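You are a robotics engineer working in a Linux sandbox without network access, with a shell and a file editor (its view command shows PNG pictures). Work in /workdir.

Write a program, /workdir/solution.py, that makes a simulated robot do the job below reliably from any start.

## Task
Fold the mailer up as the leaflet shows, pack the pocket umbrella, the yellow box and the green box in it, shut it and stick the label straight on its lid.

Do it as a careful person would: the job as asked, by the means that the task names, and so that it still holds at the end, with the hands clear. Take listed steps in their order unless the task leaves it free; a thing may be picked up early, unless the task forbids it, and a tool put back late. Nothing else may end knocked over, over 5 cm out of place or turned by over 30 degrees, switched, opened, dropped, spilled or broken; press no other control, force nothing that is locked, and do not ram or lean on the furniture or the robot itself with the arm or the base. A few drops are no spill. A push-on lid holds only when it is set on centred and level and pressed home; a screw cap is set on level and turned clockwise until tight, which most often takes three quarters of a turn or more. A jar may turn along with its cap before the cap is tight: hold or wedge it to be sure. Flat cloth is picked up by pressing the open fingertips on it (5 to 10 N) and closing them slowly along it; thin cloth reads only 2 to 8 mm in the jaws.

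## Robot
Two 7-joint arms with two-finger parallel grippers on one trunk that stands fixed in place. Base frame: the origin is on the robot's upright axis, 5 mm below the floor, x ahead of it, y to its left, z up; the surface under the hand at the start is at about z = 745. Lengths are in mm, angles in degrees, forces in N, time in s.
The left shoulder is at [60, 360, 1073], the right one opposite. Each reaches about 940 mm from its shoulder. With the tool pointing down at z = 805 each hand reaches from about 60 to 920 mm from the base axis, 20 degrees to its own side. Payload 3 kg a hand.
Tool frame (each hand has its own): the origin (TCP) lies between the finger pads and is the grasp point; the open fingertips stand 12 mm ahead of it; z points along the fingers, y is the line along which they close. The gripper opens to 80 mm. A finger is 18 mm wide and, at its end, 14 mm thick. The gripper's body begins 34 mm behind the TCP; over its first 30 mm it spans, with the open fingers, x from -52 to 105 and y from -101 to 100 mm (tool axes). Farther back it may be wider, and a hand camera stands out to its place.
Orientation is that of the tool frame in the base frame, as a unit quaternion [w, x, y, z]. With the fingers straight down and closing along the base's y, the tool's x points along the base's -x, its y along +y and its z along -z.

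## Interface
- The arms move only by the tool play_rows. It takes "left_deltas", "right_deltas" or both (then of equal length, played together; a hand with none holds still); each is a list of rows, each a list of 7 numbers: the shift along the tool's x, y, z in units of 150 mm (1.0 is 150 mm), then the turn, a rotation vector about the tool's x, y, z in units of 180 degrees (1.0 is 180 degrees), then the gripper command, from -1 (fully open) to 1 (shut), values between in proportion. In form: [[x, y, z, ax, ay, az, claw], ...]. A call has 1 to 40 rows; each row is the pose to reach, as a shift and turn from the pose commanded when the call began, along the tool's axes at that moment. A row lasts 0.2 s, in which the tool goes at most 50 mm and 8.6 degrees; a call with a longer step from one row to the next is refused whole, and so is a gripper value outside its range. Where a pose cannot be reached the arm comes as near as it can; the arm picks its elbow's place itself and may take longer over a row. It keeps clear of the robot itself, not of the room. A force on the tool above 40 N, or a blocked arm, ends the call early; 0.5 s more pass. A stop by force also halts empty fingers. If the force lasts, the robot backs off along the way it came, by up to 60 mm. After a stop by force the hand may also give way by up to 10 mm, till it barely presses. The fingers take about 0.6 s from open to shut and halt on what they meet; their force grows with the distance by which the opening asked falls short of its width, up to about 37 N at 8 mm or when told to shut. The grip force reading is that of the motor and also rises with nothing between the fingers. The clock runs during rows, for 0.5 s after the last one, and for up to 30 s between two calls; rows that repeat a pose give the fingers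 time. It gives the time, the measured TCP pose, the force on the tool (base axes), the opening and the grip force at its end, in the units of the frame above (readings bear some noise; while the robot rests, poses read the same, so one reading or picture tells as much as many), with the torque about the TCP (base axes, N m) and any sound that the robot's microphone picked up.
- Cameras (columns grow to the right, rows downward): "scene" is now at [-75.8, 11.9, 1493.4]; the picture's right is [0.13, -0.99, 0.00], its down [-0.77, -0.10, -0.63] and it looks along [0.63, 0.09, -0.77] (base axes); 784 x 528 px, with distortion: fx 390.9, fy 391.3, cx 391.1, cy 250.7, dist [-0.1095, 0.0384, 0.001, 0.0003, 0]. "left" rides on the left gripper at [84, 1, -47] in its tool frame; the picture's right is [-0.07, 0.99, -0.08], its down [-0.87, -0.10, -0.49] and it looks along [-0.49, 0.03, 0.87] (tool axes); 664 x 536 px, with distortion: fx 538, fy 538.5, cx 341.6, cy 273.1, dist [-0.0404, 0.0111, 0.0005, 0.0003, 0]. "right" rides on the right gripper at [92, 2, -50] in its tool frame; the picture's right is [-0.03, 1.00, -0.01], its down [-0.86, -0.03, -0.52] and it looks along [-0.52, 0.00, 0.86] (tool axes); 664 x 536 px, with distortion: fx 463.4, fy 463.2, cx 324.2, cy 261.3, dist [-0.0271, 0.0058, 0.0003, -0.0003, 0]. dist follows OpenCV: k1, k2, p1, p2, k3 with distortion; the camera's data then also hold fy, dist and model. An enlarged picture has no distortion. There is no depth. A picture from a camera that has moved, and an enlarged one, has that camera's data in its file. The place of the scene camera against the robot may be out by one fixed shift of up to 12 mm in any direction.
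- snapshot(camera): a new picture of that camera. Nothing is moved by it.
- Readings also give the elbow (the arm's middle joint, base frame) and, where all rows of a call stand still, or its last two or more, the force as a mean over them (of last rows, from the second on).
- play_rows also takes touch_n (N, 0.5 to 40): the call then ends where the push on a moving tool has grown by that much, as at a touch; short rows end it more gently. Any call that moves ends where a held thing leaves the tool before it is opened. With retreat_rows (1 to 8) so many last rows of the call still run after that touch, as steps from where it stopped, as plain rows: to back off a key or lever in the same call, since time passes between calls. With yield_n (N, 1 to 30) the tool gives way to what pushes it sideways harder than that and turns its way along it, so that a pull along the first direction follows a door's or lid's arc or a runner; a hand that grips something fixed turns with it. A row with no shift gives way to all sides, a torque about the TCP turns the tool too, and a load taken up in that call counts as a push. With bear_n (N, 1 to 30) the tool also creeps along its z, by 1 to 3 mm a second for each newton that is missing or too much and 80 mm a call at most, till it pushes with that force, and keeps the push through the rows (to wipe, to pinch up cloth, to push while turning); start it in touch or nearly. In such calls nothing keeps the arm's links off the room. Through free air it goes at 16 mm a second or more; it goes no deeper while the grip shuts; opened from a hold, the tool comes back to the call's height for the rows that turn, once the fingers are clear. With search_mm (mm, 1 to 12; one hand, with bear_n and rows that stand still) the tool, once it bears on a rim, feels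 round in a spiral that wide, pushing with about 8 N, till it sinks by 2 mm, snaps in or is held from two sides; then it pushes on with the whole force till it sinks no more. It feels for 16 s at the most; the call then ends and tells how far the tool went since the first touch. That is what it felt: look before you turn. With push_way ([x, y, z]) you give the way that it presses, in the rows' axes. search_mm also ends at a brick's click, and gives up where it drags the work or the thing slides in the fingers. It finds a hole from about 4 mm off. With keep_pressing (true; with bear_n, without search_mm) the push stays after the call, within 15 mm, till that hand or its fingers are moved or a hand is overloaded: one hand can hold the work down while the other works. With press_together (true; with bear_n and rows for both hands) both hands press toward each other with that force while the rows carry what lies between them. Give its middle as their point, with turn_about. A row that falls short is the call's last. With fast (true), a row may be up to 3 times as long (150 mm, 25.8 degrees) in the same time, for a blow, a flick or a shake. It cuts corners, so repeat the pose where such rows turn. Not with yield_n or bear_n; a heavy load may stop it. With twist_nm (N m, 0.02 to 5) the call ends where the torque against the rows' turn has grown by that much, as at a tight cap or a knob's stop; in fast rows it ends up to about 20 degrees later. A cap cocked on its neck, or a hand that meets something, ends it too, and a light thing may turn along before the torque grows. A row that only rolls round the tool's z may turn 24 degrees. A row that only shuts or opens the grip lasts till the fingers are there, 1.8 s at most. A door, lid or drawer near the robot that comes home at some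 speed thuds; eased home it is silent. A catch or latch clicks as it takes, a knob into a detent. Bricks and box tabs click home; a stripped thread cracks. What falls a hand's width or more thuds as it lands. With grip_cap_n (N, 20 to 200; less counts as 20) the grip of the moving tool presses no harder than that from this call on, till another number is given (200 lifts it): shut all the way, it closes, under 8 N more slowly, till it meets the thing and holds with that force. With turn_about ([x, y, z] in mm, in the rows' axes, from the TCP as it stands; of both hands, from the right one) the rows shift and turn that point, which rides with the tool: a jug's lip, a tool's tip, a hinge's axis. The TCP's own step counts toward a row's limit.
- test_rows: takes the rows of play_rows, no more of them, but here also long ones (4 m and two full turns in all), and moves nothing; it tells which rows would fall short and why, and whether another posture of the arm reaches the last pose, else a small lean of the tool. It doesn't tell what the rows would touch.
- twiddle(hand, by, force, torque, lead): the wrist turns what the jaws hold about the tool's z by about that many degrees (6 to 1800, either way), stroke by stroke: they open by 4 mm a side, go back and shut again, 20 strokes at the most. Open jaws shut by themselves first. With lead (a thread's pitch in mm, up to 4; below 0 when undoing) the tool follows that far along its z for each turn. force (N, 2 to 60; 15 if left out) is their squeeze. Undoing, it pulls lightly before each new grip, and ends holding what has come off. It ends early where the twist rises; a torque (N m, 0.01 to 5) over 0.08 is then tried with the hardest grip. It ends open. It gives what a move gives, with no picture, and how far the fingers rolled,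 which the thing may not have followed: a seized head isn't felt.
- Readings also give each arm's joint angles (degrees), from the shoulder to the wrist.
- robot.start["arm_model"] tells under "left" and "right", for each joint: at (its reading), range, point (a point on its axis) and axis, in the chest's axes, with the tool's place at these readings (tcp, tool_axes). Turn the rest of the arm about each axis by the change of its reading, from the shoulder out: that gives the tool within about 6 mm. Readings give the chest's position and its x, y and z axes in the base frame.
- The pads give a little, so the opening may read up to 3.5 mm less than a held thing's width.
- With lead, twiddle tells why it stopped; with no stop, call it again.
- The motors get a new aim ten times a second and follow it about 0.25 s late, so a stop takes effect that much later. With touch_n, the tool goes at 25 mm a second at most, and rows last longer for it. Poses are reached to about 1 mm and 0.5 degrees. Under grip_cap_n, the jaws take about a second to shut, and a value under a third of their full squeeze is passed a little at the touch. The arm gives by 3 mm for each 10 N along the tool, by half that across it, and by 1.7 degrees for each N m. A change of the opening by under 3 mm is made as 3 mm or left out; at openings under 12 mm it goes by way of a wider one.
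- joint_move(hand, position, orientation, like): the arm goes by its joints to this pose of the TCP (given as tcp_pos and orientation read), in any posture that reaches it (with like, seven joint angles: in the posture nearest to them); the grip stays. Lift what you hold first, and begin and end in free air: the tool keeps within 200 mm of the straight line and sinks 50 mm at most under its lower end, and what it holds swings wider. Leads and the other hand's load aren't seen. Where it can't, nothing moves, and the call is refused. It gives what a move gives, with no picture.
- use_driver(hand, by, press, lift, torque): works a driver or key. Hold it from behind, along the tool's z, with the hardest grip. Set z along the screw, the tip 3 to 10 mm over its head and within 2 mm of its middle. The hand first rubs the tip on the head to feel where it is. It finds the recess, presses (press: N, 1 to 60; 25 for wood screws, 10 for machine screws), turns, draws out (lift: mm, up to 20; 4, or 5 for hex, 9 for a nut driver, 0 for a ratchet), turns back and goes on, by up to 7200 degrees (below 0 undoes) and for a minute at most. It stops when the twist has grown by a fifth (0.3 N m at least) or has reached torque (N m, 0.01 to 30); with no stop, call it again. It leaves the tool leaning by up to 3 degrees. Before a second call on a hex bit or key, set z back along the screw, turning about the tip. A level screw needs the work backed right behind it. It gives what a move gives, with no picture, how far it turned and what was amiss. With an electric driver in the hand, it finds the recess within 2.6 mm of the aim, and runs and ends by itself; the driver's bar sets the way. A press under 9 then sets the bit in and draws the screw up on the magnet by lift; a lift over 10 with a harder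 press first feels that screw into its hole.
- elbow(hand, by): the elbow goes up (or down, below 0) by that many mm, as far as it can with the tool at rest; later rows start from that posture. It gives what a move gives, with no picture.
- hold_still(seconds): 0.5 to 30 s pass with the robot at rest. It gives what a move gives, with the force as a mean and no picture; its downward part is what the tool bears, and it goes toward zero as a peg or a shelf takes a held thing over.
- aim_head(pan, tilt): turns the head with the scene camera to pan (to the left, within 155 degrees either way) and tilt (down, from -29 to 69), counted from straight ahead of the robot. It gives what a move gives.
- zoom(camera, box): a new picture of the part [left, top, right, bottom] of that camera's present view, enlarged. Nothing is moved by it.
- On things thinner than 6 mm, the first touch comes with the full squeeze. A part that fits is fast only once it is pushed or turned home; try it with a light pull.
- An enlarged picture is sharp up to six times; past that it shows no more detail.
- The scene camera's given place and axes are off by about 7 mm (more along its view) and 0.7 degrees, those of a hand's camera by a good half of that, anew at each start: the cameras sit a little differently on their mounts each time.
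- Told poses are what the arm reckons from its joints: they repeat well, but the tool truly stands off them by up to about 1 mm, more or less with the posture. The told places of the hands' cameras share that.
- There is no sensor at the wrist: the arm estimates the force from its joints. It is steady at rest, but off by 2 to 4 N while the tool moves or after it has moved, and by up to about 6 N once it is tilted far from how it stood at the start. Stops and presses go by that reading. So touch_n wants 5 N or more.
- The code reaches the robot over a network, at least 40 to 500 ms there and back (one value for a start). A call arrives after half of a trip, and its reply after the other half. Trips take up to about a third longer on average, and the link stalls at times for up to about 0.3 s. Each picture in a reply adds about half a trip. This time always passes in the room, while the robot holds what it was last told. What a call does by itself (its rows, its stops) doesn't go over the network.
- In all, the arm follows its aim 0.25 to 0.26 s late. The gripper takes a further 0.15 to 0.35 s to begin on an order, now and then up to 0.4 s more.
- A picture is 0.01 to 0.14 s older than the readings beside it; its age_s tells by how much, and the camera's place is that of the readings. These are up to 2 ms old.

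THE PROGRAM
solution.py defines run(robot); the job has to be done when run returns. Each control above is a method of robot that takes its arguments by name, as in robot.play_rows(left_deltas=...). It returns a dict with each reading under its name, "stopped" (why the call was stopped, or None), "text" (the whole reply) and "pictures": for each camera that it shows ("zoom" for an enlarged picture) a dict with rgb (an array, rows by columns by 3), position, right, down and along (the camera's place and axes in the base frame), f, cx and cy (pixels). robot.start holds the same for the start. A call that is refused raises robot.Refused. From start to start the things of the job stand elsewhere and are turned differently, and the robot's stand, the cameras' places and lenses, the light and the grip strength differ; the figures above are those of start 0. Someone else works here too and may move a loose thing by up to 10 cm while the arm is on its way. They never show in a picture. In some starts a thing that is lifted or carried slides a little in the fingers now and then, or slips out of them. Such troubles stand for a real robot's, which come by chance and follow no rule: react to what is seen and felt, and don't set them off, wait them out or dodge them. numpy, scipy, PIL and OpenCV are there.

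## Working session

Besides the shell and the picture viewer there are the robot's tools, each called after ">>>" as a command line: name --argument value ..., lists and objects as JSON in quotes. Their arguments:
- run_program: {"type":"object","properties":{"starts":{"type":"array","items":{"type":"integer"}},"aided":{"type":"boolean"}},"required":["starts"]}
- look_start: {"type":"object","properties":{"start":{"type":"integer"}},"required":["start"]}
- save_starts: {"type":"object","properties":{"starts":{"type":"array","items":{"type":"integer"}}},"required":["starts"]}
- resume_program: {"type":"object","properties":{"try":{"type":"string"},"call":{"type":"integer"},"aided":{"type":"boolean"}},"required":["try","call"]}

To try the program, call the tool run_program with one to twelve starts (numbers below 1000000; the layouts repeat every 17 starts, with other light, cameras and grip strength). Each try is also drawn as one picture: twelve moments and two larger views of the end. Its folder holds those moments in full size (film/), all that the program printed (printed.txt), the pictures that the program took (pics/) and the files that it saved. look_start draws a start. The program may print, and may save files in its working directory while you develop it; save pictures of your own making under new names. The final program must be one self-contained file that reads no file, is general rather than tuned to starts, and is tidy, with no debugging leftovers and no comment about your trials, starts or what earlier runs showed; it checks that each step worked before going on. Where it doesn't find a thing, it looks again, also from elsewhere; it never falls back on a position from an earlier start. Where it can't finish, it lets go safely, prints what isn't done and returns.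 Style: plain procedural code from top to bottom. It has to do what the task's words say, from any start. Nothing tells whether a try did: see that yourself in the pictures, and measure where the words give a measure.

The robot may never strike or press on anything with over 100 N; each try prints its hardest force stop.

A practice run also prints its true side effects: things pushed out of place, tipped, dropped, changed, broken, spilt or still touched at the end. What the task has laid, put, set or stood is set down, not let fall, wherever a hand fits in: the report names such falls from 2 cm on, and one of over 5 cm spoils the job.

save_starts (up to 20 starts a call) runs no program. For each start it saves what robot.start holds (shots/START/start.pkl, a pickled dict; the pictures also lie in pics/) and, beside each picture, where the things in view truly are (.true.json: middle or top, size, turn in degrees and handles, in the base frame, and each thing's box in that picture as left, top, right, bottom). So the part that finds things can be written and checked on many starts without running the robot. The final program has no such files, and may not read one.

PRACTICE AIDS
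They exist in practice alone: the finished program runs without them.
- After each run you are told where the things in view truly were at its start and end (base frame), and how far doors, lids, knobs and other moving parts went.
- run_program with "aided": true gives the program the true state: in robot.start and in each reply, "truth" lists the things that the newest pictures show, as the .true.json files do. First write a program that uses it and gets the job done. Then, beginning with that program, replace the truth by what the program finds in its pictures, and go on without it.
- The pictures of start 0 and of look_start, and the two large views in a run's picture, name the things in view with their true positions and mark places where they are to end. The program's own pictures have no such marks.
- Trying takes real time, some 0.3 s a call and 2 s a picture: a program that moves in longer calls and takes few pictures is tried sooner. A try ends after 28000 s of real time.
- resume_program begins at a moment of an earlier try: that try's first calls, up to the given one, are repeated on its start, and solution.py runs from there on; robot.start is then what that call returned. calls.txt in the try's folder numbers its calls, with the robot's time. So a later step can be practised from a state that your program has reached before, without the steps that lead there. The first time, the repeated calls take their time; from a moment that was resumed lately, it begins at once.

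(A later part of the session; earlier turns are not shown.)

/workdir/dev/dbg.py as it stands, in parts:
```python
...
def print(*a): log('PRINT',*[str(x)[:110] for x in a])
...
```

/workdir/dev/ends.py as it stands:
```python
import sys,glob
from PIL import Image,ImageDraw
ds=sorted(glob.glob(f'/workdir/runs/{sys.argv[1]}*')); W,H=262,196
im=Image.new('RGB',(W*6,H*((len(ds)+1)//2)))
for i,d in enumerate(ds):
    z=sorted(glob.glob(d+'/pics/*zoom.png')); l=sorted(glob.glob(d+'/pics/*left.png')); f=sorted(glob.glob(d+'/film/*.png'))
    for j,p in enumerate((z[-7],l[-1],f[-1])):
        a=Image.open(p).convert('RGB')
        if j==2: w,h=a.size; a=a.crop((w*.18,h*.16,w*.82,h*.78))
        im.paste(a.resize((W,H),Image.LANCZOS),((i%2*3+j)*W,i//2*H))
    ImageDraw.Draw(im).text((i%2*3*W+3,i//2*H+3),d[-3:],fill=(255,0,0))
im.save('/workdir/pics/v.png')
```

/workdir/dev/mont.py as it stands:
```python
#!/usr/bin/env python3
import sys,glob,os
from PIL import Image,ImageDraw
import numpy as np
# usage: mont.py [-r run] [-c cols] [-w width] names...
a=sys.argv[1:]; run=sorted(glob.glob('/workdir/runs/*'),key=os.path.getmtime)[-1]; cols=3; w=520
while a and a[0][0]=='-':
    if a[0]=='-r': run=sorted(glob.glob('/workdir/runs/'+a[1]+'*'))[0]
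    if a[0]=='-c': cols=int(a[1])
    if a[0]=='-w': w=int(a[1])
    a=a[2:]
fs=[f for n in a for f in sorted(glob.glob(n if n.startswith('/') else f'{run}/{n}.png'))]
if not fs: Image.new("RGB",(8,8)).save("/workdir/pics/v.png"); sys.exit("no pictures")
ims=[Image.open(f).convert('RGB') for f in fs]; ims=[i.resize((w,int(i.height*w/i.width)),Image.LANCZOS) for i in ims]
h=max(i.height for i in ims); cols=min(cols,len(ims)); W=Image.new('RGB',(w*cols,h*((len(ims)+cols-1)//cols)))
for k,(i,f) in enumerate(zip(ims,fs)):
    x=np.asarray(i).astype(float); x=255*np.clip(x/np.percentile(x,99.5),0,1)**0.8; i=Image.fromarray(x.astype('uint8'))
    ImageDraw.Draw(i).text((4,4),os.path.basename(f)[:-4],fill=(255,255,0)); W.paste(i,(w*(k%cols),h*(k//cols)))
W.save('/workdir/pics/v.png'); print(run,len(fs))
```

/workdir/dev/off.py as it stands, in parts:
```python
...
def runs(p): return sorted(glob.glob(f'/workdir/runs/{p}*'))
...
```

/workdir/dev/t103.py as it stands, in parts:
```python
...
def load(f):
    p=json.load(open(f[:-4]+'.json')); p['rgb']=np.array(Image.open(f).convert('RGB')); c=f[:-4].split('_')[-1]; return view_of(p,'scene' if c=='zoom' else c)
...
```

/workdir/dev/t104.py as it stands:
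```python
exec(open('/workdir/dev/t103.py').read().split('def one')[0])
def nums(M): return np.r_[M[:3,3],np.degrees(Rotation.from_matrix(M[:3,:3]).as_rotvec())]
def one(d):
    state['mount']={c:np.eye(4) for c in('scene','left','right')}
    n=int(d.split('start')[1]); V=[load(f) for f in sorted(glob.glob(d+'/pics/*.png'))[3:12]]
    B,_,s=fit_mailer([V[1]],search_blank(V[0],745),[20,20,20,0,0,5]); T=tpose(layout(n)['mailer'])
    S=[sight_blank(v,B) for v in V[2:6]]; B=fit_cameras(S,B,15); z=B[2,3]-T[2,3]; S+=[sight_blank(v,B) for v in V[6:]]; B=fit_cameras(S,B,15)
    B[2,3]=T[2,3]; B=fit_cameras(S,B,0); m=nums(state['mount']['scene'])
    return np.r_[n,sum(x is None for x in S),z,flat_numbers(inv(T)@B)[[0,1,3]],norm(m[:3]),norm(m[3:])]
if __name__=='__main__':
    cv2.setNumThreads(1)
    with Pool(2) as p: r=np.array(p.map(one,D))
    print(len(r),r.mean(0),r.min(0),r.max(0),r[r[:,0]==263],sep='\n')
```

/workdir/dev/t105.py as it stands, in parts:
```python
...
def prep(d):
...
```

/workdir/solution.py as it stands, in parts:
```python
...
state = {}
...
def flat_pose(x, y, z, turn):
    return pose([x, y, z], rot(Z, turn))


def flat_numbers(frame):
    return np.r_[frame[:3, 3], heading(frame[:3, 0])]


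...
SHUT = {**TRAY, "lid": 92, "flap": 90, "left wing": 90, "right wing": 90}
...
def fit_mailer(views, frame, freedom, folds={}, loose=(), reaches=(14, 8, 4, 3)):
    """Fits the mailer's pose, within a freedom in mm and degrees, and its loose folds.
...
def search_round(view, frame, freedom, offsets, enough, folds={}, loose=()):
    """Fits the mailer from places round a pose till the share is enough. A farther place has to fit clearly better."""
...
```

>>> resume_program --try "163_start274" --call 366

```text
start 274: the program ran to its end; ended at 834 s after 2 calls; force stops 0; side effects: um box back is still touched; um box lid is still touched; um box flap is still touched; picture: runs/167_start274/film.png
truly, at the start (base frame, mm): mailer middle [541.0, -32.0, 748.0], turned 103.0 degrees; pocket umbrella middle [609.0, 430.0, 760.0], turned -65.0 degrees; mailer inside top [537.0, -33.0, 750.0], turned 103.0 degrees; yellow box middle [541.0, 294.0, 758.0], turned 149.0 degrees; green box middle [438.0, -290.0, 758.0], turned -79.0 degrees; label middle [534.0, -370.0, 822.0], turned -53.0 degrees; label feeder middle [564.0, -347.0, 784.0], turned -53.0 degrees; mailer right inner wall middle [497.0, 159.0, 748.0], turned to 0.0 degrees (shut 90.0, open 0.0); mailer right wall top middle [504.0, 128.0, 748.0], turned to 0.0 degrees (shut 90.0, open 0.0); mailer left back ear middle [483.0, -176.0, 748.0], turned to 0.0 degrees (shut 90.0, open 0.0); mailer left inner wall middle [586.0, -224.0, 748.0], turned to 0.0 degrees (shut 90.0, open 0.0); mailer left wall top middle [579.0, -193.0, 748.0], turned to 0.0 degrees (shut 90.0, open 0.0); mailer right outer wall middle [511.0, 97.0, 748.0], turned to 0.0 degrees (shut 90.0, open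 0.0); mailer left outer wall middle [571.0, -161.0, 748.0], turned to 0.0 degrees (shut 90.0, open 0.0); mailer right front ear middle [599.0, 112.0, 748.0], turned to -0.0 degrees (shut 90.0, open 0.0); mailer left lid wing middle [391.0, -184.0, 748.0], turned to 0.0 degrees (shut 90.0, open 0.0)
truly, at the end (base frame, mm): mailer middle [525.0, -1.0, 748.0], turned -92.0 degrees; label middle [534.0, -370.0, 822.0], turned -53.0 degrees; mailer tuck flap middle [468.0, 1.0, 812.0], turned to 101.2 degrees (shut 90.0, open 0.0); mailer lid middle [528.0, -1.0, 822.0], turned to 73.5 degrees (shut 90.0, open 0.0); mailer front wall middle [464.0, 1.0, 777.0], turned to 89.4 degrees (shut 90.0, open 0.0); mailer left lid wing middle [523.0, 92.0, 802.0], turned to 88.5 degrees (shut 90.0, open 0.0); mailer left wall top middle [528.0, 99.0, 807.0], turned to 89.5 degrees (shut 90.0, open 0.0); mailer left inner wall middle [528.0, 95.0, 778.0], turned to 89.8 degrees (shut 90.0, open 0.0); mailer left outer wall middle [528.0, 103.0, 778.0], turned to 89.5 degrees (shut 90.0, open 0.0); mailer left front ear middle [494.0, 100.0, 776.0], turned to 89.5 degrees (shut 90.0, open 0.0); leaflet middle [890.0, 50.0, 880.0], turned -93.0 degrees; label feeder middle [564.0, -347.0, 784.0], turned -53.0 degrees
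truly, parts that move: mailer right inner wall turns from 90 (shut) to 0 (open) degrees: 0 at the start, 0 to 89.7 on the way, 89.7 at the end; mailer right wall top turns from 90 (shut) to 0 (open) degrees: 0 at the start, 0 to 89.6 on the way, 89.6 at the end; mailer left back ear turns from 90 (shut) to 0 (open) degrees: 0 at the start, 0 to 0 on the way, 0 at the end; mailer left inner wall turns from 90 (shut) to 0 (open) degrees: 0 at the start, 0 to 89.8 on the way, 89.8 at the end; mailer left wall top turns from 90 (shut) to 0 (open) degrees: 0 at the start, 0 to 89.5 on the way, 89.5 at the end; mailer right outer wall turns from 90 (shut) to 0 (open) degrees: 0 at the start, 0 to 89.5 on the way, 89.5 at the end; mailer left outer wall turns from 90 (shut) to 0 (open) degrees: 0 at the start, 0 to 89.5 on the way, 89.5 at the end; mailer right front ear turns from 90 (shut) to 0 (open) degrees: -0 at the start, -0 to -0 on the way, -0 at the end
{'stopped': None, 'left_tcp_pos': [564.3, 32.9, 821.9], 'left_wrist_force': [7.2, -0.4, 2.5], 'left_grip_width': 68.7, 'left_joint angles': [9.3, 38.1, 16.3, 106.2, 34.5, 54.2, -85.5], 'right_tcp_pos': [454.7, 27.4, 823.3], 'right_wrist_force': [-3.4, 0.8, 1.6], 'right_grip_width': 50.0, 'right_joint angles': [36.4, 24.0, 6.2, 130.0, -56.3, 19.4, 95.8]}
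```

```bash
cd /workdir && dev/final; python3 dev/mont.py -c 2 -w 480 $(ls /workdir/runs/167_start274/pics/*.png | tail -2)
```

```text
/workdir/runs/167_start274 2
```

View /workdir/pics/v.png

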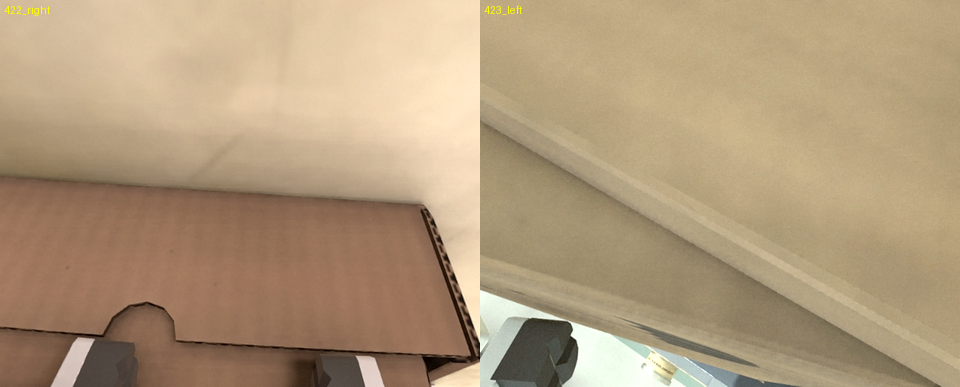

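```bash
cd /workdir; cat > dev/t112.py <<'E'
exec(open('/workdir/dev/t105.py').read().split("if __name__")[0])
d=runs('163_start274')[0]; prep(d); v=load(f'{d}/pics/424_zoom.png')
for x,y in((523.4,0),(512,-80),(550,-42),(470,30),(512,-140),(590,-90)):
    B,_,s=search_round(v,flat_pose(x,y,747,-91.5),[15,15,0,0,0,5],range(-80,81,40),.6,SHUT); print(flat_numbers(B),round(s,2))
E
python3 dev/t112.py; timeout 500 python3 dev/t104.py | tail -5 | cut -c1-200; awk 'length>125' solution.py | wc -l; python3 -m pyflakes solution.py 2>&1 | head -3; wc -l solution.py
```

```text
[511.91 -41.75 747.   -91.35] 0.55
[511.91 -41.75 747.   -91.35] 0.55
[511.91 -41.75 747.   -91.34] 0.55
[511.91 -41.73 747.   -91.34] 0.55
[511.91 -41.75 747.   -91.35] 0.55
[511.91 -41.75 747.   -91.35] 0.55
46
[223.02   0.    -0.14   0.07   0.1    0.23  12.6    0.68]
[56.    0.   -7.87 -1.35 -1.42 -0.67  2.65  0.18]
[267.     0.     7.44   1.43   1.54   0.93  23.64   1.4 ]
[[263.     0.     2.95  -0.82   0.55  -0.01  20.65   0.71]]
0
python3.13: No module named pyflakes
1724 solution.py
```

```bash
cd /workdir && dev/final && grep -c search_round solution.py && cp solution.py dev/bak/final168.py && rm -rf dev/bak/src168 && cp -r src dev/bak/src168; tail -3 solution.py
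```

```text
3
                let_go()
            return
    print("The mailer is folded, packed, shut and labelled.")
```

>>> run_program --starts '[280,281,282,283,284,285,286,287,288,289,290,291]'

```text
start 280: the program ran to its end; ended at 832 s after 422 calls; force stops 0; side effects: none; picture: runs/168_start280/film.png
truly, at the start (base frame, mm): mailer middle [424.0, -41.0, 732.0], turned -76.0 degrees; pocket umbrella middle [516.0, 371.0, 743.0], turned 130.0 degrees; mailer inside top [428.0, -40.0, 734.0], turned -76.0 degrees; yellow box middle [290.0, 270.0, 741.0], turned -67.0 degrees; green box middle [353.0, -289.0, 742.0], turned 146.0 degrees; label middle [626.0, -342.0, 806.0], turned -96.0 degrees; mailer right inner wall middle [473.0, -232.0, 732.0], turned to 0.0 degrees (shut 90.0, open 0.0); mailer right wall top middle [465.0, -201.0, 732.0], turned to 0.0 degrees (shut 90.0, open 0.0); mailer right outer wall middle [457.0, -170.0, 732.0], turned to 0.0 degrees (shut 90.0, open 0.0); mailer left back ear middle [480.0, 104.0, 732.0], turned to 0.0 degrees (shut 90.0, open 0.0); mailer left lid wing middle [572.0, 113.0, 732.0], turned to 0.0 degrees (shut 90.0, open 0.0); mailer right front ear middle [369.0, -187.0, 732.0], turned to -0.0 degrees (shut 90.0, open 0.0); mailer left inner wall middle [376.0, 149.0, 732.0], turned to 0.0 degrees (shut 90.0, open 0.0); mailer left wall top middle [384.0, 119.0, 732.0], turned to 0.0 degrees (shut 90.0, open 0.0); mailer right back ear middle [542.0, -143.0, 732.0], turned to 0.0 degrees (shut 90.0, open 0.0); mailer left outer wall middle [392.0, 87.0, 732.0], turned to 0.0 degrees (shut 90.0, open 0.0)
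truly, at the end (base frame, mm): label middle [517.0, -20.0, 789.0], turned -91.0 degrees; label feeder middle [664.0, -346.0, 768.0], turned -96.0 degrees
truly, parts that move: mailer right inner wall turns from 90 (shut) to 0 (open) degrees: 0 at the start, 0 to 108.4 on the way, 90.4 at the end; mailer right wall top turns from 90 (shut) to 0 (open) degrees: 0 at the start, 0 to 99.2 on the way, 88.9 at the end; mailer right outer wall turns from 90 (shut) to 0 (open) degrees: 0 at the start, 0 to 90.5 on the way, 89.5 at the end; mailer left back ear turns from 90 (shut) to 0 (open) degrees: 0 at the start, 0 to 156 on the way, 89.5 at the end; mailer left lid wing turns from 90 (shut) to 0 (open) degrees: 0 at the start, -0.4 to 119.1 on the way, 88.9 at the end; mailer right front ear turns from 90 (shut) to 0 (open) degrees: -0 at the start, -0 to 156.8 on the way, 89.5 at the end; mailer left inner wall turns from 90 (shut) to 0 (open) degrees: 0 at the start, 0 to 107.3 on the way, 89.9 at the end; mailer left wall top turns from 90 (shut) to 0 (open) degrees: 0 at the start, 0 to 99.4 on the way, 89.4 at the end
The mailer is folded, packed, shut and labelled.

start 281: the program ran to its end; ended at 943 s after 418 calls; force stops 1, the hardest at 40 N; side effects: none; picture: runs/168_start281/film.png
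truly, at the start (base frame, mm): mailer middle [426.0, 68.0, 740.0], turned -72.0 degrees; pocket umbrella middle [650.0, 374.0, 751.0], turned -84.0 degrees; mailer inside top [430.0, 69.0, 742.0], turned -72.0 degrees; yellow box middle [426.0, 417.0, 750.0], turned -126.0 degrees; green box middle [464.0, -199.0, 751.0], turned 44.0 degrees; label middle [628.0, -191.0, 814.0], turned -86.0 degrees; label feeder middle [666.0, -188.0, 776.0], turned -86.0 degrees; mailer left back ear middle [473.0, 216.0, 740.0], turned to 0.0 degrees (shut 90.0, open 0.0); mailer left lid wing middle [564.0, 231.0, 740.0], turned to 0.0 degrees (shut 90.0, open 0.0); mailer left inner wall middle [367.0, 256.0, 740.0], turned to 0.0 degrees (shut 90.0, open 0.0); mailer left wall top middle [376.0, 225.0, 740.0], turned to 0.0 degrees (shut 90.0, open 0.0); mailer left outer wall middle [386.0, 194.0, 740.0], turned to 0.0 degrees (shut 90.0, open 0.0); mailer right inner wall middle [485.0, -119.0, 740.0], turned to 0.0 degrees (shut 90.0, open 0.0); mailer right back ear middle [550.0, -26.0, 740.0], turned to 0.0 degrees (shut 90.0, open 0.0); mailer right wall top middle [476.0, -89.0, 740.0], turned to 0.0 degrees (shut 90.0, open 0.0); mailer lid middle [597.0, 122.0, 740.0], turned to -0.0 degrees (shut 90.0, open 0.0)
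truly, at the end (base frame, mm): label middle [500.0, 112.0, 797.0], turned -92.0 degrees; mailer left wall top middle [503.0, 236.0, 798.0], turned to 89.9 degrees (shut 90.0, open 0.0); mailer left outer wall middle [503.0, 239.0, 769.0], turned to 89.5 degrees (shut 90.0, open 0.0); mailer left inner wall middle [503.0, 232.0, 770.0], turned to 89.4 degrees (shut 90.0, open 0.0); mailer lid middle [502.0, 136.0, 796.0], turned to 91.5 degrees (shut 90.0, open 0.0); mailer front wall middle [439.0, 137.0, 769.0], turned to 89.4 degrees (shut 90.0, open 0.0); mailer tuck flap middle [442.0, 137.0, 768.0], turned to 88.0 degrees (shut 90.0, open 0.0)
truly, parts that move: mailer left back ear turns from 90 (shut) to 0 (open) degrees: 0 at the start, 0 to 158.1 on the way, 89.5 at the end; mailer left lid wing turns from 90 (shut) to 0 (open) degrees: 0 at the start, -0.6 to 120.9 on the way, 88.9 at the end; mailer left inner wall turns from 90 (shut) to 0 (open) degrees: 0 at the start, 0 to 108.2 on the way, 89.4 at the end; mailer left wall top turns from 90 (shut) to 0 (open) degrees: 0 at the start, 0 to 99.2 on the way, 89.9 at the end; mailer left outer wall turns from 90 (shut) to 0 (open) degrees: 0 at the start, 0 to 90.5 on the way, 89.5 at the end; mailer right inner wall turns from 90 (shut) to 0 (open) degrees: 0 at the start, 0 to 111.2 on the way, 89.9 at the end; mailer right back ear turns from 90 (shut) to 0 (open) degrees: 0 at the start, 0 to 155.7 on the way, 89.5 at the end; mailer right wall top turns from 90 (shut) to 0 (open) degrees: 0 at the start, 0 to 99.3 on the way, 89.4 at the end
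The mailer is folded, packed, shut and labelled.

start 282: the program ran to its end; ended at 859 s after 424 calls; force stops 0; side effects: none; picture: runs/168_start282/film.png
truly, at the start (base frame, mm): mailer middle [406.0, 46.0, 748.0], turned -75.0 degrees; pocket umbrella middle [410.0, 414.0, 760.0], turned -107.0 degrees; mailer inside top [410.0, 47.0, 750.0], turned -75.0 degrees; yellow box middle [516.0, 348.0, 758.0], turned 144.0 degrees; green box middle [302.0, -269.0, 759.0], turned -22.0 degrees; label middle [381.0, -331.0, 822.0], turned -113.0 degrees; mailer right lid wing middle [611.0, -15.0, 748.0], turned to 0.0 degrees (shut 90.0, open 0.0); mailer right back ear middle [526.0, -53.0, 748.0], turned to 0.0 degrees (shut 90.0, open 0.0); mailer right inner wall middle [458.0, -143.0, 748.0], turned to 0.0 degrees (shut 90.0, open 0.0); leaflet middle [836.0, 6.0, 879.0], turned -97.0 degrees; mailer left lid wing middle [550.0, 204.0, 748.0], turned to 0.0 degrees (shut 90.0, open 0.0); mailer right wall top middle [450.0, -113.0, 748.0], turned to 0.0 degrees (shut 90.0, open 0.0); label feeder middle [416.0, -346.0, 784.0], turned -113.0 degrees; mailer right outer wall middle [441.0, -81.0, 748.0], turned to 0.0 degrees (shut 90.0, open 0.0); mailer left back ear middle [458.0, 193.0, 748.0], turned to 0.0 degrees (shut 90.0, open 0.0); mailer tuck flap middle [661.0, 117.0, 748.0], turned to -0.0 degrees (shut 90.0, open 0.0)
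truly, at the end (base frame, mm): label middle [528.0, -24.0, 806.0], turned -90.0 degrees; label feeder middle [416.0, -346.0, 784.0], turned -113.0 degrees
truly, parts that move: mailer right lid wing turns from 90 (shut) to 0 (open) degrees: 0 at the start, 0 to 119.8 on the way, 88.9 at the end; mailer right back ear turns from 90 (shut) to 0 (open) degrees: 0 at the start, 0 to 153.6 on the way, 89.5 at the end; mailer right inner wall turns from 90 (shut) to 0 (open) degrees: 0 at the start, 0 to 107.1 on the way, 89.6 at the end; mailer left lid wing turns from 90 (shut) to 0 (open) degrees: 0 at the start, -0.7 to 120.2 on the way, 88.9 at the end; mailer right wall top turns from 90 (shut) to 0 (open) degrees: 0 at the start, 0 to 99.1 on the way, 89.7 at the end; mailer right outer wall turns from 90 (shut) to 0 (open) degrees: 0 at the start, 0 to 90.5 on the way, 89.5 at the end; mailer left back ear turns from 90 (shut) to 0 (open) degrees: 0 at the start, 0 to 157.2 on the way, 89.5 at the end; mailer tuck flap turns from 90 (shut) to 0 (open) degrees: -0 at the start, -0.1 to 113.9 on the way, 88 at the end
The mailer is folded, packed, shut and labelled.

start 283: the program ran to its end; ended at 917 s after 439 calls; force stops 0; side effects: none; picture: runs/168_start283/film.png
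truly, at the start (base frame, mm): mailer middle [467.0, 166.0, 743.0], turned -2.0 degrees; pocket umbrella middle [529.0, 591.0, 754.0], turned 119.0 degrees; mailer inside top [467.0, 170.0, 744.0], turned -2.0 degrees; yellow box middle [287.0, 550.0, 753.0], turned -53.0 degrees; green box middle [323.0, -83.0, 753.0], turned -81.0 degrees; label middle [490.0, -182.0, 816.0], turned -85.0 degrees; mailer tuck flap middle [476.0, 431.0, 743.0], turned to -0.0 degrees (shut 90.0, open 0.0); mailer lid middle [473.0, 345.0, 743.0], turned to -0.0 degrees (shut 90.0, open 0.0); mailer left lid wing middle [360.0, 351.0, 743.0], turned to 0.0 degrees (shut 90.0, open 0.0); mailer front wall middle [464.0, 76.0, 743.0], turned to 0.0 degrees (shut 90.0, open 0.0); mailer right lid wing middle [587.0, 343.0, 743.0], turned to 0.0 degrees (shut 90.0, open 0.0); mailer left front ear middle [337.0, 81.0, 743.0], turned to -0.0 degrees (shut 90.0, open 0.0); mailer back wall middle [470.0, 257.0, 743.0], turned to -0.0 degrees (shut 90.0, open 0.0); mailer left back ear middle [343.0, 260.0, 743.0], turned to 0.0 degrees (shut 90.0, open 0.0); mailer left outer wall middle [335.0, 171.0, 743.0], turned to 0.0 degrees (shut 90.0, open 0.0); mailer left wall top middle [302.0, 172.0, 743.0], turned to 0.0 degrees (shut 90.0, open 0.0)
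truly, at the end (base frame, mm): label middle [499.0, 128.0, 800.0], turned -89.0 degrees; mailer left wall top middle [498.0, 252.0, 801.0], turned to 90.5 degrees (shut 90.0, open 0.0); mailer left outer wall middle [498.0, 255.0, 772.0], turned to 89.5 degrees (shut 90.0, open 0.0); mailer left inner wall middle [498.0, 248.0, 772.0], turned to 88.8 degrees (shut 90.0, open 0.0); mailer lid middle [501.0, 151.0, 798.0], turned to 91.5 degrees (shut 90.0, open 0.0); label feeder middle [527.0, -179.0, 779.0], turned -85.0 degrees; mailer front wall middle [438.0, 150.0, 771.0], turned to 89.4 degrees (shut 90.0, open 0.0); mailer tuck flap middle [441.0, 150.0, 770.0], turned to 88.0 degrees (shut 90.0, open 0.0)
truly, parts that move: mailer tuck flap turns from 90 (shut) to 0 (open) degrees: -0 at the start, -1.1 to 113.4 on the way, 88 at the end; mailer lid turns from 90 (shut) to 0 (open) degrees: -0 at the start, -58.5 to 91.5 on the way, 91.5 at the end; mailer left lid wing turns from 90 (shut) to 0 (open) degrees: 0 at the start, -0.2 to 119.3 on the way, 88.9 at the end; mailer front wall turns from 90 (shut) to 0 (open) degrees: 0 at the start, -0.5 to 89.4 on the way, 89.4 at the end; mailer right lid wing turns from 90 (shut) to 0 (open) degrees: 0 at the start, 0 to 120.4 on the way, 88.9 at the end; mailer left front ear turns from 90 (shut) to 0 (open) degrees: -0 at the start, -0 to 154.7 on the way, 89.5 at the end; mailer back wall turns from 90 (shut) to 0 (open) degrees: -0 at the start, -0 to 91.3 on the way, 90.7 at the end; mailer left back ear turns from 90 (shut) to 0 (open) degrees: 0 at the start, 0 to 156.4 on the way, 89.5 at the end
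The mailer is folded, packed, shut and labelled.

start 284: the program ran to its end; ended at 964 s after 459 calls; force stops 1, the hardest at 45 N; side effects: none; picture: runs/168_start284/film.png
truly, at the start (base frame, mm): mailer middle [644.0, -81.0, 750.0], turned 69.0 degrees; pocket umbrella middle [554.0, 376.0, 762.0], turned -14.0 degrees; mailer inside top [640.0, -80.0, 752.0], turned 69.0 degrees; yellow box middle [574.0, 222.0, 760.0], turned 81.0 degrees; green box middle [447.0, -356.0, 760.0], turned -126.0 degrees; label middle [537.0, -423.0, 824.0], turned -80.0 degrees; mailer left inner wall middle [575.0, -265.0, 750.0], turned to 0.0 degrees (shut 90.0, open 0.0); mailer left wall top middle [586.0, -235.0, 750.0], turned to 0.0 degrees (shut 90.0, open 0.0); mailer left outer wall middle [598.0, -205.0, 750.0], turned to 0.0 degrees (shut 90.0, open 0.0); label feeder middle [574.0, -416.0, 786.0], turned -80.0 degrees; mailer left back ear middle [516.0, -169.0, 750.0], turned to 0.0 degrees (shut 90.0, open 0.0); mailer left front ear middle [683.0, -231.0, 750.0], turned to -0.0 degrees (shut 90.0, open 0.0); mailer right lid wing middle [514.0, 89.0, 750.0], turned to 0.0 degrees (shut 90.0, open 0.0); mailer left lid wing middle [435.0, -124.0, 750.0], turned to 0.0 degrees (shut 90.0, open 0.0); mailer back wall middle [559.0, -49.0, 750.0], turned to -0.0 degrees (shut 90.0, open 0.0); mailer right back ear middle [605.0, 69.0, 750.0], turned to 0.0 degrees (shut 90.0, open 0.0)
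truly, at the end (base frame, mm): label middle [517.0, -25.0, 808.0], turned -90.0 degrees; label feeder middle [574.0, -416.0, 786.0], turned -80.0 degrees
truly, parts that move: mailer left inner wall turns from 90 (shut) to 0 (open) degrees: 0 at the start, 0 to 107.4 on the way, 88.9 at the end; mailer left wall top turns from 90 (shut) to 0 (open) degrees: 0 at the start, 0 to 99.4 on the way, 90.4 at the end; mailer left outer wall turns from 90 (shut) to 0 (open) degrees: 0 at the start, -0.4 to 90.5 on the way, 89.5 at the end; mailer left back ear turns from 90 (shut) to 0 (open) degrees: 0 at the start, 0 to 158.1 on the way, 89.5 at the end; mailer left front ear turns from 90 (shut) to 0 (open) degrees: -0 at the start, -0 to 159 on the way, 89.5 at the end; mailer right lid wing turns from 90 (shut) to 0 (open) degrees: 0 at the start, 0 to 120.5 on the way, 88.9 at the end; mailer left lid wing turns from 90 (shut) to 0 (open) degrees: 0 at the start, -0.8 to 119.5 on the way, 88.9 at the end; mailer back wall turns from 90 (shut) to 0 (open) degrees: -0 at the start, -0 to 91.3 on the way, 90.7 at the end
The mailer is folded, packed, shut and labelled.

start 285: the program ran to its end; ended at 839 s after 416 calls; force stops 0; side effects: none; picture: runs/168_start285/film.png
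truly, at the start (base frame, mm): mailer middle [637.0, -44.0, 739.0], turned 141.0 degrees; pocket umbrella middle [770.0, 370.0, 750.0], turned 63.0 degrees; mailer inside top [634.0, -47.0, 741.0], turned 141.0 degrees; yellow box middle [581.0, -418.0, 748.0], turned 56.0 degrees; green box middle [634.0, 238.0, 750.0], turned -59.0 degrees; label middle [756.0, -347.0, 813.0], turned -80.0 degrees; mailer lid middle [524.0, -184.0, 739.0], turned to -0.0 degrees (shut 90.0, open 0.0); mailer left lid wing middle [612.0, -256.0, 739.0], turned to 0.0 degrees (shut 90.0, open 0.0); mailer tuck flap middle [471.0, -250.0, 739.0], turned to -0.0 degrees (shut 90.0, open 0.0); mailer back wall middle [580.0, -115.0, 739.0], turned to -0.0 degrees (shut 90.0, open 0.0); mailer left back ear middle [680.0, -193.0, 739.0], turned to 0.0 degrees (shut 90.0, open 0.0); mailer right inner wall middle [484.0, 79.0, 739.0], turned to 0.0 degrees (shut 90.0, open 0.0); mailer right wall top middle [508.0, 59.0, 739.0], turned to 0.0 degrees (shut 90.0, open 0.0); mailer right lid wing middle [435.0, -114.0, 739.0], turned to 0.0 degrees (shut 90.0, open 0.0); mailer right front ear middle [594.0, 105.0, 739.0], turned to -0.0 degrees (shut 90.0, open 0.0); mailer right outer wall middle [533.0, 39.0, 739.0], turned to 0.0 degrees (shut 90.0, open 0.0)
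truly, at the end (base frame, mm): label middle [565.0, -26.0, 796.0], turned -90.0 degrees
truly, parts that move: mailer lid turns from 90 (shut) to 0 (open) degrees: -0 at the start, -31.1 to 91.5 on the way, 91.5 at the end; mailer left lid wing turns from 90 (shut) to 0 (open) degrees: 0 at the start, -0.3 to 119.9 on the way, 88.9 at the end; mailer tuck flap turns from 90 (shut) to 0 (open) degrees: -0 at the start, -0.3 to 115.4 on the way, 88 at the end; mailer back wall turns from 90 (shut) to 0 (open) degrees: -0 at the start, -0 to 117.8 on the way, 90.7 at the end; mailer left back ear turns from 90 (shut) to 0 (open) degrees: 0 at the start, 0 to 157.3 on the way, 89.5 at the end; mailer right inner wall turns from 90 (shut) to 0 (open) degrees: 0 at the start, 0 to 107.2 on the way, 89.9 at the end; mailer right wall top turns from 90 (shut) to 0 (open) degrees: 0 at the start, 0 to 99.3 on the way, 89.4 at the end; mailer right lid wing turns from 90 (shut) to 0 (open) degrees: 0 at the start, -0.6 to 120.2 on the way, 88.9 at the end
The mailer is folded, packed, shut and labelled.

start 286: the program ran to its end; ended at 838 s after 428 calls; force stops 0; side effects: none; picture: runs/168_start286/film.png
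truly, at the start (base frame, mm): mailer middle [429.0, -67.0, 748.0], turned -90.0 degrees; pocket umbrella middle [711.0, 260.0, 760.0], turned 83.0 degrees; mailer inside top [433.0, -67.0, 750.0], turned -90.0 degrees; yellow box middle [376.0, -401.0, 758.0], turned 104.0 degrees; green box middle [483.0, 342.0, 759.0], turned 50.0 degrees; label middle [503.0, -400.0, 822.0], turned -118.0 degrees; label feeder middle [537.0, -418.0, 784.0], turned -118.0 degrees; mailer right inner wall middle [430.0, -264.0, 748.0], turned to 0.0 degrees (shut 90.0, open 0.0); mailer right wall top middle [430.0, -232.0, 748.0], turned to 0.0 degrees (shut 90.0, open 0.0); mailer right back ear middle [519.0, -194.0, 748.0], turned to 0.0 degrees (shut 90.0, open 0.0); mailer right outer wall middle [430.0, -200.0, 748.0], turned to 0.0 degrees (shut 90.0, open 0.0); mailer left back ear middle [518.0, 60.0, 748.0], turned to 0.0 degrees (shut 90.0, open 0.0); mailer left lid wing middle [610.0, 47.0, 748.0], turned to 0.0 degrees (shut 90.0, open 0.0); mailer right lid wing middle [610.0, -180.0, 748.0], turned to 0.0 degrees (shut 90.0, open 0.0); mailer left inner wall middle [428.0, 129.0, 748.0], turned to 0.0 degrees (shut 90.0, open 0.0); mailer left wall top middle [429.0, 98.0, 748.0], turned to 0.0 degrees (shut 90.0, open 0.0)
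truly, at the end (base frame, mm): label middle [510.0, -24.0, 806.0], turned -89.0 degrees; label feeder middle [537.0, -419.0, 784.0], turned -118.0 degrees
truly, parts that move: mailer right inner wall turns from 90 (shut) to 0 (open) degrees: 0 at the start, 0 to 110.3 on the way, 90.7 at the end; mailer right wall top turns from 90 (shut) to 0 (open) degrees: 0 at the start, 0 to 99.2 on the way, 88.5 at the end; mailer right back ear turns from 90 (shut) to 0 (open) degrees: 0 at the start, 0 to 156.4 on the way, 89.5 at the end; mailer right outer wall turns from 90 (shut) to 0 (open) degrees: 0 at the start, 0 to 90.5 on the way, 89.5 at the end; mailer left back ear turns from 90 (shut) to 0 (open) degrees: 0 at the start, 0 to 156.9 on the way, 89.5 at the end; mailer left lid wing turns from 90 (shut) to 0 (open) degrees: 0 at the start, -0.7 to 118.9 on the way, 88.9 at the end; mailer right lid wing turns from 90 (shut) to 0 (open) degrees: 0 at the start, 0 to 120.8 on the way, 88.9 at the end; mailer left inner wall turns from 90 (shut) to 0 (open) degrees: 0 at the start, 0 to 105.7 on the way, 89.3 at the end
The mailer is folded, packed, shut and labelled.

start 287: the program ran to its end; ended at 810 s after 409 calls; force stops 0; side effects: none; picture: runs/168_start287/film.png
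truly, at the start (base frame, mm): mailer middle [533.0, 74.0, 734.0], turned -84.0 degrees; pocket umbrella middle [733.0, 348.0, 745.0], turned -75.0 degrees; mailer inside top [537.0, 74.0, 735.0], turned -84.0 degrees; yellow box middle [611.0, -193.0, 744.0], turned 61.0 degrees; green box middle [427.0, 300.0, 745.0], turned 76.0 degrees; label middle [691.0, -352.0, 807.0], turned -93.0 degrees; mailer left inner wall middle [512.0, 269.0, 734.0], turned to 0.0 degrees (shut 90.0, open 0.0); mailer left wall top middle [515.0, 238.0, 734.0], turned to 0.0 degrees (shut 90.0, open 0.0); mailer left outer wall middle [519.0, 206.0, 734.0], turned to 0.0 degrees (shut 90.0, open 0.0); mailer right inner wall middle [553.0, -122.0, 734.0], turned to 0.0 degrees (shut 90.0, open 0.0); mailer left back ear middle [608.0, 210.0, 734.0], turned to 0.0 degrees (shut 90.0, open 0.0); mailer right wall top middle [550.0, -90.0, 734.0], turned to 0.0 degrees (shut 90.0, open 0.0); mailer right outer wall middle [546.0, -58.0, 734.0], turned to 0.0 degrees (shut 90.0, open 0.0); mailer right front ear middle [457.0, -62.0, 734.0], turned to -0.0 degrees (shut 90.0, open 0.0); mailer left front ear middle [431.0, 191.0, 734.0], turned to -0.0 degrees (shut 90.0, open 0.0); mailer right back ear middle [635.0, -43.0, 734.0], turned to 0.0 degrees (shut 90.0, open 0.0)
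truly, at the end (base frame, mm): label middle [522.0, -26.0, 791.0], turned -88.0 degrees
truly, parts that move: mailer left inner wall turns from 90 (shut) to 0 (open) degrees: 0 at the start, 0 to 107.7 on the way, 89.4 at the end; mailer left wall top turns from 90 (shut) to 0 (open) degrees: 0 at the start, 0 to 99.4 on the way, 89.9 at the end; mailer left outer wall turns from 90 (shut) to 0 (open) degrees: 0 at the start, 0 to 90.5 on the way, 89.5 at the end; mailer right inner wall turns from 90 (shut) to 0 (open) degrees: 0 at the start, 0 to 107.2 on the way, 89.3 at the end; mailer left back ear turns from 90 (shut) to 0 (open) degrees: 0 at the start, 0 to 157.9 on the way, 89.5 at the end; mailer right wall top turns from 90 (shut) to 0 (open) degrees: 0 at the start, 0 to 99.2 on the way, 90 at the end; mailer right outer wall turns from 90 (shut) to 0 (open) degrees: 0 at the start, 0 to 90.5 on the way, 89.5 at the end; mailer right front ear turns from 90 (shut) to 0 (open) degrees: -0 at the start, -0 to 156.4 on the way, 89.5 at the end
The mailer is folded, packed, shut and labelled.

start 288: the program ran to its end; ended at 879 s after 453 calls; force stops 1, the hardest at 40 N; side effects: none; picture: runs/168_start288/film.png
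truly, at the start (base frame, mm): mailer middle [478.0, -62.0, 739.0], turned -60.0 degrees; pocket umbrella middle [548.0, 335.0, 750.0], turned 126.0 degrees; mailer inside top [481.0, -60.0, 740.0], turned -60.0 degrees; yellow box middle [476.0, -403.0, 749.0], turned 175.0 degrees; green box middle [513.0, 198.0, 749.0], turned -43.0 degrees; label middle [593.0, -342.0, 812.0], turned -63.0 degrees; mailer left lid wing middle [576.0, 127.0, 739.0], turned to 0.0 degrees (shut 90.0, open 0.0); mailer tuck flap middle [706.0, 72.0, 739.0], turned to -0.0 degrees (shut 90.0, open 0.0); label feeder middle [627.0, -325.0, 775.0], turned -63.0 degrees; mailer right front ear middle [465.0, -217.0, 739.0], turned to -0.0 degrees (shut 90.0, open 0.0); mailer lid middle [632.0, 29.0, 739.0], turned to -0.0 degrees (shut 90.0, open 0.0); mailer left back ear middle [490.0, 93.0, 739.0], turned to 0.0 degrees (shut 90.0, open 0.0); mailer right inner wall middle [577.0, -232.0, 739.0], turned to 0.0 degrees (shut 90.0, open 0.0); mailer right wall top middle [561.0, -205.0, 739.0], turned to 0.0 degrees (shut 90.0, open 0.0); mailer right outer wall middle [545.0, -177.0, 739.0], turned to 0.0 degrees (shut 90.0, open 0.0); mailer back wall middle [556.0, -16.0, 739.0], turned to -0.0 degrees (shut 90.0, open 0.0)
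truly, at the end (base frame, mm): label middle [516.0, -13.0, 796.0], turned -92.0 degrees; label feeder middle [627.0, -325.0, 775.0], turned -63.0 degrees
truly, parts that move: mailer left lid wing turns from 90 (shut) to 0 (open) degrees: 0 at the start, -0.6 to 118.7 on the way, 88.9 at the end; mailer tuck flap turns from 90 (shut) to 0 (open) degrees: -0 at the start, -0.8 to 116.1 on the way, 88 at the end; mailer right front ear turns from 90 (shut) to 0 (open) degrees: -0 at the start, -0 to 158.9 on the way, 89.5 at the end; mailer lid turns from 90 (shut) to 0 (open) degrees: -0 at the start, -61.4 to 91.5 on the way, 91.5 at the end; mailer left back ear turns from 90 (shut) to 0 (open) degrees: 0 at the start, 0 to 156 on the way, 89.5 at the end; mailer right inner wall turns from 90 (shut) to 0 (open) degrees: 0 at the start, 0 to 108.5 on the way, 89.9 at the end; mailer right wall top turns from 90 (shut) to 0 (open) degrees: 0 at the start, 0 to 99.1 on the way, 89.3 at the end; mailer right outer wall turns from 90 (shut) to 0 (open) degrees: 0 at the start, 0 to 90.5 on the way, 89.5 at the end
The mailer is folded, packed, shut and labelled.

start 289: the program ran to its end; ended at 861 s after 426 calls; force stops 0; side effects: none; picture: runs/168_start289/film.png
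truly, at the start (base frame, mm): mailer middle [448.0, 7.0, 746.0], turned -98.0 degrees; pocket umbrella middle [624.0, 366.0, 758.0], turned 28.0 degrees; mailer inside top [452.0, 7.0, 748.0], turned -98.0 degrees; yellow box middle [503.0, -313.0, 757.0], turned -140.0 degrees; green box middle [476.0, 403.0, 757.0], turned 157.0 degrees; label middle [656.0, -280.0, 820.0], turned -130.0 degrees; label feeder middle [685.0, -305.0, 782.0], turned -130.0 degrees; mailer right lid wing middle [612.0, -129.0, 746.0], turned to 0.0 degrees (shut 90.0, open 0.0); mailer right back ear middle [520.0, -131.0, 746.0], turned to 0.0 degrees (shut 90.0, open 0.0); mailer left inner wall middle [474.0, 202.0, 746.0], turned to 0.0 degrees (shut 90.0, open 0.0); mailer left wall top middle [469.0, 171.0, 746.0], turned to 0.0 degrees (shut 90.0, open 0.0); mailer lid middle [626.0, -16.0, 746.0], turned to -0.0 degrees (shut 90.0, open 0.0); mailer tuck flap middle [710.0, -27.0, 746.0], turned to -0.0 degrees (shut 90.0, open 0.0); mailer left outer wall middle [465.0, 139.0, 746.0], turned to 0.0 degrees (shut 90.0, open 0.0); mailer right inner wall middle [422.0, -188.0, 746.0], turned to 0.0 degrees (shut 90.0, open 0.0); mailer left back ear middle [553.0, 122.0, 746.0], turned to 0.0 degrees (shut 90.0, open 0.0)
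truly, at the end (base frame, mm): label middle [500.0, 2.0, 804.0], turned -92.0 degrees; mailer left wall top middle [504.0, 127.0, 805.0], turned to 90.2 degrees (shut 90.0, open 0.0); label feeder middle [685.0, -305.0, 782.0], turned -130.0 degrees
truly, parts that move: mailer right lid wing turns from 90 (shut) to 0 (open) degrees: 0 at the start, -1.5 to 119.8 on the way, 88.9 at the end; mailer right back ear turns from 90 (shut) to 0 (open) degrees: 0 at the start, 0 to 155.4 on the way, 89.5 at the end; mailer left inner wall turns from 90 (shut) to 0 (open) degrees: 0 at the start, 0 to 106.7 on the way, 89.1 at the end; mailer left wall top turns from 90 (shut) to 0 (open) degrees: 0 at the start, 0 to 99.3 on the way, 90.2 at the end; mailer lid turns from 90 (shut) to 0 (open) degrees: -0 at the start, -61.9 to 91.5 on the way, 91.5 at the end; mailer tuck flap turns from 90 (shut) to 0 (open) degrees: -0 at the start, -0 to 114.5 on the way, 88 at the end; mailer left outer wall turns from 90 (shut) to 0 (open) degrees: 0 at the start, 0 to 90.5 on the way, 89.5 at the end; mailer right inner wall turns from 90 (shut) to 0 (open) degrees: 0 at the start, 0 to 108.3 on the way, 89.3 at the end
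Trying again: the left arm stopped: stopped in row 6 (left hand): the held thing left the tool; the commanded pose is now the measured one.
The mailer is folded, packed, shut and labelled.

start 290: the program ran to its end; ended at 889 s after 400 calls; force stops 0; side effects: none; picture: runs/168_start290/film.png
truly, at the start (base frame, mm): mailer middle [443.0, -82.0, 743.0], turned -105.0 degrees; pocket umbrella middle [644.0, 210.0, 754.0], turned -65.0 degrees; mailer inside top [447.0, -83.0, 744.0], turned -105.0 degrees; yellow box middle [668.0, 362.0, 752.0], turned -12.0 degrees; green box middle [361.0, -380.0, 753.0], turned -114.0 degrees; label middle [652.0, -321.0, 816.0], turned -101.0 degrees; mailer left inner wall middle [495.0, 108.0, 743.0], turned to 0.0 degrees (shut 90.0, open 0.0); mailer left wall top middle [487.0, 77.0, 743.0], turned to 0.0 degrees (shut 90.0, open 0.0); mailer left outer wall middle [478.0, 46.0, 743.0], turned to 0.0 degrees (shut 90.0, open 0.0); mailer right back ear middle [496.0, -228.0, 743.0], turned to 0.0 degrees (shut 90.0, open 0.0); mailer left back ear middle [563.0, 17.0, 743.0], turned to 0.0 degrees (shut 90.0, open 0.0); mailer right lid wing middle [588.0, -239.0, 743.0], turned to 0.0 degrees (shut 90.0, open 0.0); mailer right inner wall middle [391.0, -271.0, 743.0], turned to 0.0 degrees (shut 90.0, open 0.0); label feeder middle [689.0, -328.0, 779.0], turned -101.0 degrees; mailer left front ear middle [391.0, 65.0, 743.0], turned to -0.0 degrees (shut 90.0, open 0.0); mailer right wall top middle [400.0, -241.0, 743.0], turned to 0.0 degrees (shut 90.0, open 0.0)
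truly, at the end (base frame, mm): label middle [521.0, -8.0, 800.0], turned -95.0 degrees; label feeder middle [689.0, -328.0, 779.0], turned -101.0 degrees
truly, parts that move: mailer left inner wall turns from 90 (shut) to 0 (open) degrees: 0 at the start, 0 to 107.1 on the way, 89.8 at the end; mailer left wall top turns from 90 (shut) to 0 (open) degrees: 0 at the start, 0 to 99.4 on the way, 89.5 at the end; mailer left outer wall turns from 90 (shut) to 0 (open) degrees: 0 at the start, 0 to 90.5 on the way, 89.5 at the end; mailer right back ear turns from 90 (shut) to 0 (open) degrees: 0 at the start, 0 to 155.7 on the way, 89.5 at the end; mailer left back ear turns from 90 (shut) to 0 (open) degrees: 0 at the start, 0 to 158.4 on the way, 89.5 at the end; mailer right lid wing turns from 90 (shut) to 0 (open) degrees: 0 at the start, -0.4 to 119.6 on the way, 88.9 at the end; mailer right inner wall turns from 90 (shut) to 0 (open) degrees: 0 at the start, 0 to 107.1 on the way, 89.7 at the end; mailer left front ear turns from 90 (shut) to 0 (open) degrees: -0 at the start, -0 to 157.4 on the way, 89.5 at the end
The mailer is folded, packed, shut and labelled.

start 291: the program ran to its end; ended at 926 s after 450 calls; force stops 0; side effects: none; picture: runs/168_start291/film.png
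truly, at the start (base frame, mm): mailer middle [541.0, -32.0, 748.0], turned 103.0 degrees; pocket umbrella middle [609.0, 430.0, 760.0], turned -65.0 degrees; mailer inside top [537.0, -33.0, 750.0], turned 103.0 degrees; yellow box middle [541.0, 294.0, 758.0], turned 149.0 degrees; green box middle [438.0, -290.0, 758.0], turned -79.0 degrees; label middle [534.0, -370.0, 822.0], turned -53.0 degrees; label feeder middle [564.0, -347.0, 784.0], turned -53.0 degrees; mailer left inner wall middle [586.0, -224.0, 748.0], turned to 0.0 degrees (shut 90.0, open 0.0); mailer left wall top middle [579.0, -193.0, 748.0], turned to 0.0 degrees (shut 90.0, open 0.0); mailer left outer wall middle [571.0, -161.0, 748.0], turned to 0.0 degrees (shut 90.0, open 0.0); mailer left back ear middle [483.0, -176.0, 748.0], turned to 0.0 degrees (shut 90.0, open 0.0); mailer right front ear middle [599.0, 112.0, 748.0], turned to -0.0 degrees (shut 90.0, open 0.0); mailer left front ear middle [657.0, -136.0, 748.0], turned to -0.0 degrees (shut 90.0, open 0.0); mailer right inner wall middle [497.0, 159.0, 748.0], turned to 0.0 degrees (shut 90.0, open 0.0); mailer left lid wing middle [391.0, -184.0, 748.0], turned to 0.0 degrees (shut 90.0, open 0.0); mailer right wall top middle [504.0, 128.0, 748.0], turned to 0.0 degrees (shut 90.0, open 0.0)
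truly, at the end (base frame, mm): mailer middle [517.0, -2.0, 748.0], turned -92.0 degrees; label middle [516.0, -25.0, 806.0], turned -92.0 degrees; label feeder middle [564.0, -347.0, 784.0], turned -53.0 degrees
truly, parts that move: mailer left inner wall turns from 90 (shut) to 0 (open) degrees: 0 at the start, 0 to 106.5 on the way, 89.2 at the end; mailer left wall top turns from 90 (shut) to 0 (open) degrees: 0 at the start, 0 to 99.3 on the way, 90.1 at the end; mailer left outer wall turns from 90 (shut) to 0 (open) degrees: 0 at the start, 0 to 90.5 on the way, 89.5 at the end; mailer left back ear turns from 90 (shut) to 0 (open) degrees: 0 at the start, 0 to 157.1 on the way, 89.5 at the end; mailer right front ear turns from 90 (shut) to 0 (open) degrees: -0 at the start, -0 to 157.2 on the way, 89.5 at the end; mailer left front ear turns from 90 (shut) to 0 (open) degrees: -0 at the start, -0 to 158.2 on the way, 89.5 at the end; mailer right inner wall turns from 90 (shut) to 0 (open) degrees: 0 at the start, 0 to 107.1 on the way, 89.9 at the end; mailer left lid wing turns from 90 (shut) to 0 (open) degrees: 0 at the start, -0.5 to 120 on the way, 88.9 at the end
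The mailer is folded, packed, shut and labelled.
```

```bash
cd /workdir; cmp solution.py dev/bak/final168.py && echo same; python3 dev/ends.py 168; cat > dev/t113.py <<'E'
exec(open('/workdir/dev/t105.py').read().split("if __name__")[0])
L={280:(517,-20,-91),281:(500,112,-92),282:(528,-24,-90),283:(499,128,-89),284:(517,-25,-90),285:(565,-26,-90),286:(510,-24,-89),287:(522,-26,-88),288:(516,-13,-92),289:(500,2,-92),290:(521,-8,-95),291:(516,-25,-92)}
def one(d):
    prep(d); n=int(d.split('start')[1]); x,y,t=L[n]; v=load(sorted(glob.glob(d+'/pics/*zoom.png'))[-3])
    B,_,s=fit_mailer([v],flat_pose(x,y+25,state['table'][2,3],-90),[15,15,0,0,0,5],SHUT,(),(25,14,8,4,3))
    return np.r_[n,s,flat_numbers(inv(B)@flat_pose(x,y,0,t))[[0,1,3]]]
if __name__=='__main__':
    cv2.setNumThreads(1)
    with Pool(2) as p: print(np.array(p.map(one,runs('168'))).round(1))
E
python3 dev/t113.py
```

```text
same
[[280.    0.5  24.6  -0.1  -1. ]
 [281.    0.5  23.6  -0.2  -1. ]
 [282.    0.5  27.1  -0.1  -0.1]
 [283.    0.4  27.   -2.5  -1.8]
 [284.    0.5  21.6  -1.3  -1.3]
 [285.    0.5  25.1  -1.4  -1. ]
 [286.    0.5  25.3  -1.    0.4]
 [287.    0.6  24.8   0.7   0.5]
 [288.    0.5  23.9  -1.1  -1. ]
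 [289.    0.5  24.2  -1.   -0.1]
 [290.    0.6  21.8  -2.4  -2.4]
 [291.    0.5  22.5  -1.5   0.5]]
```

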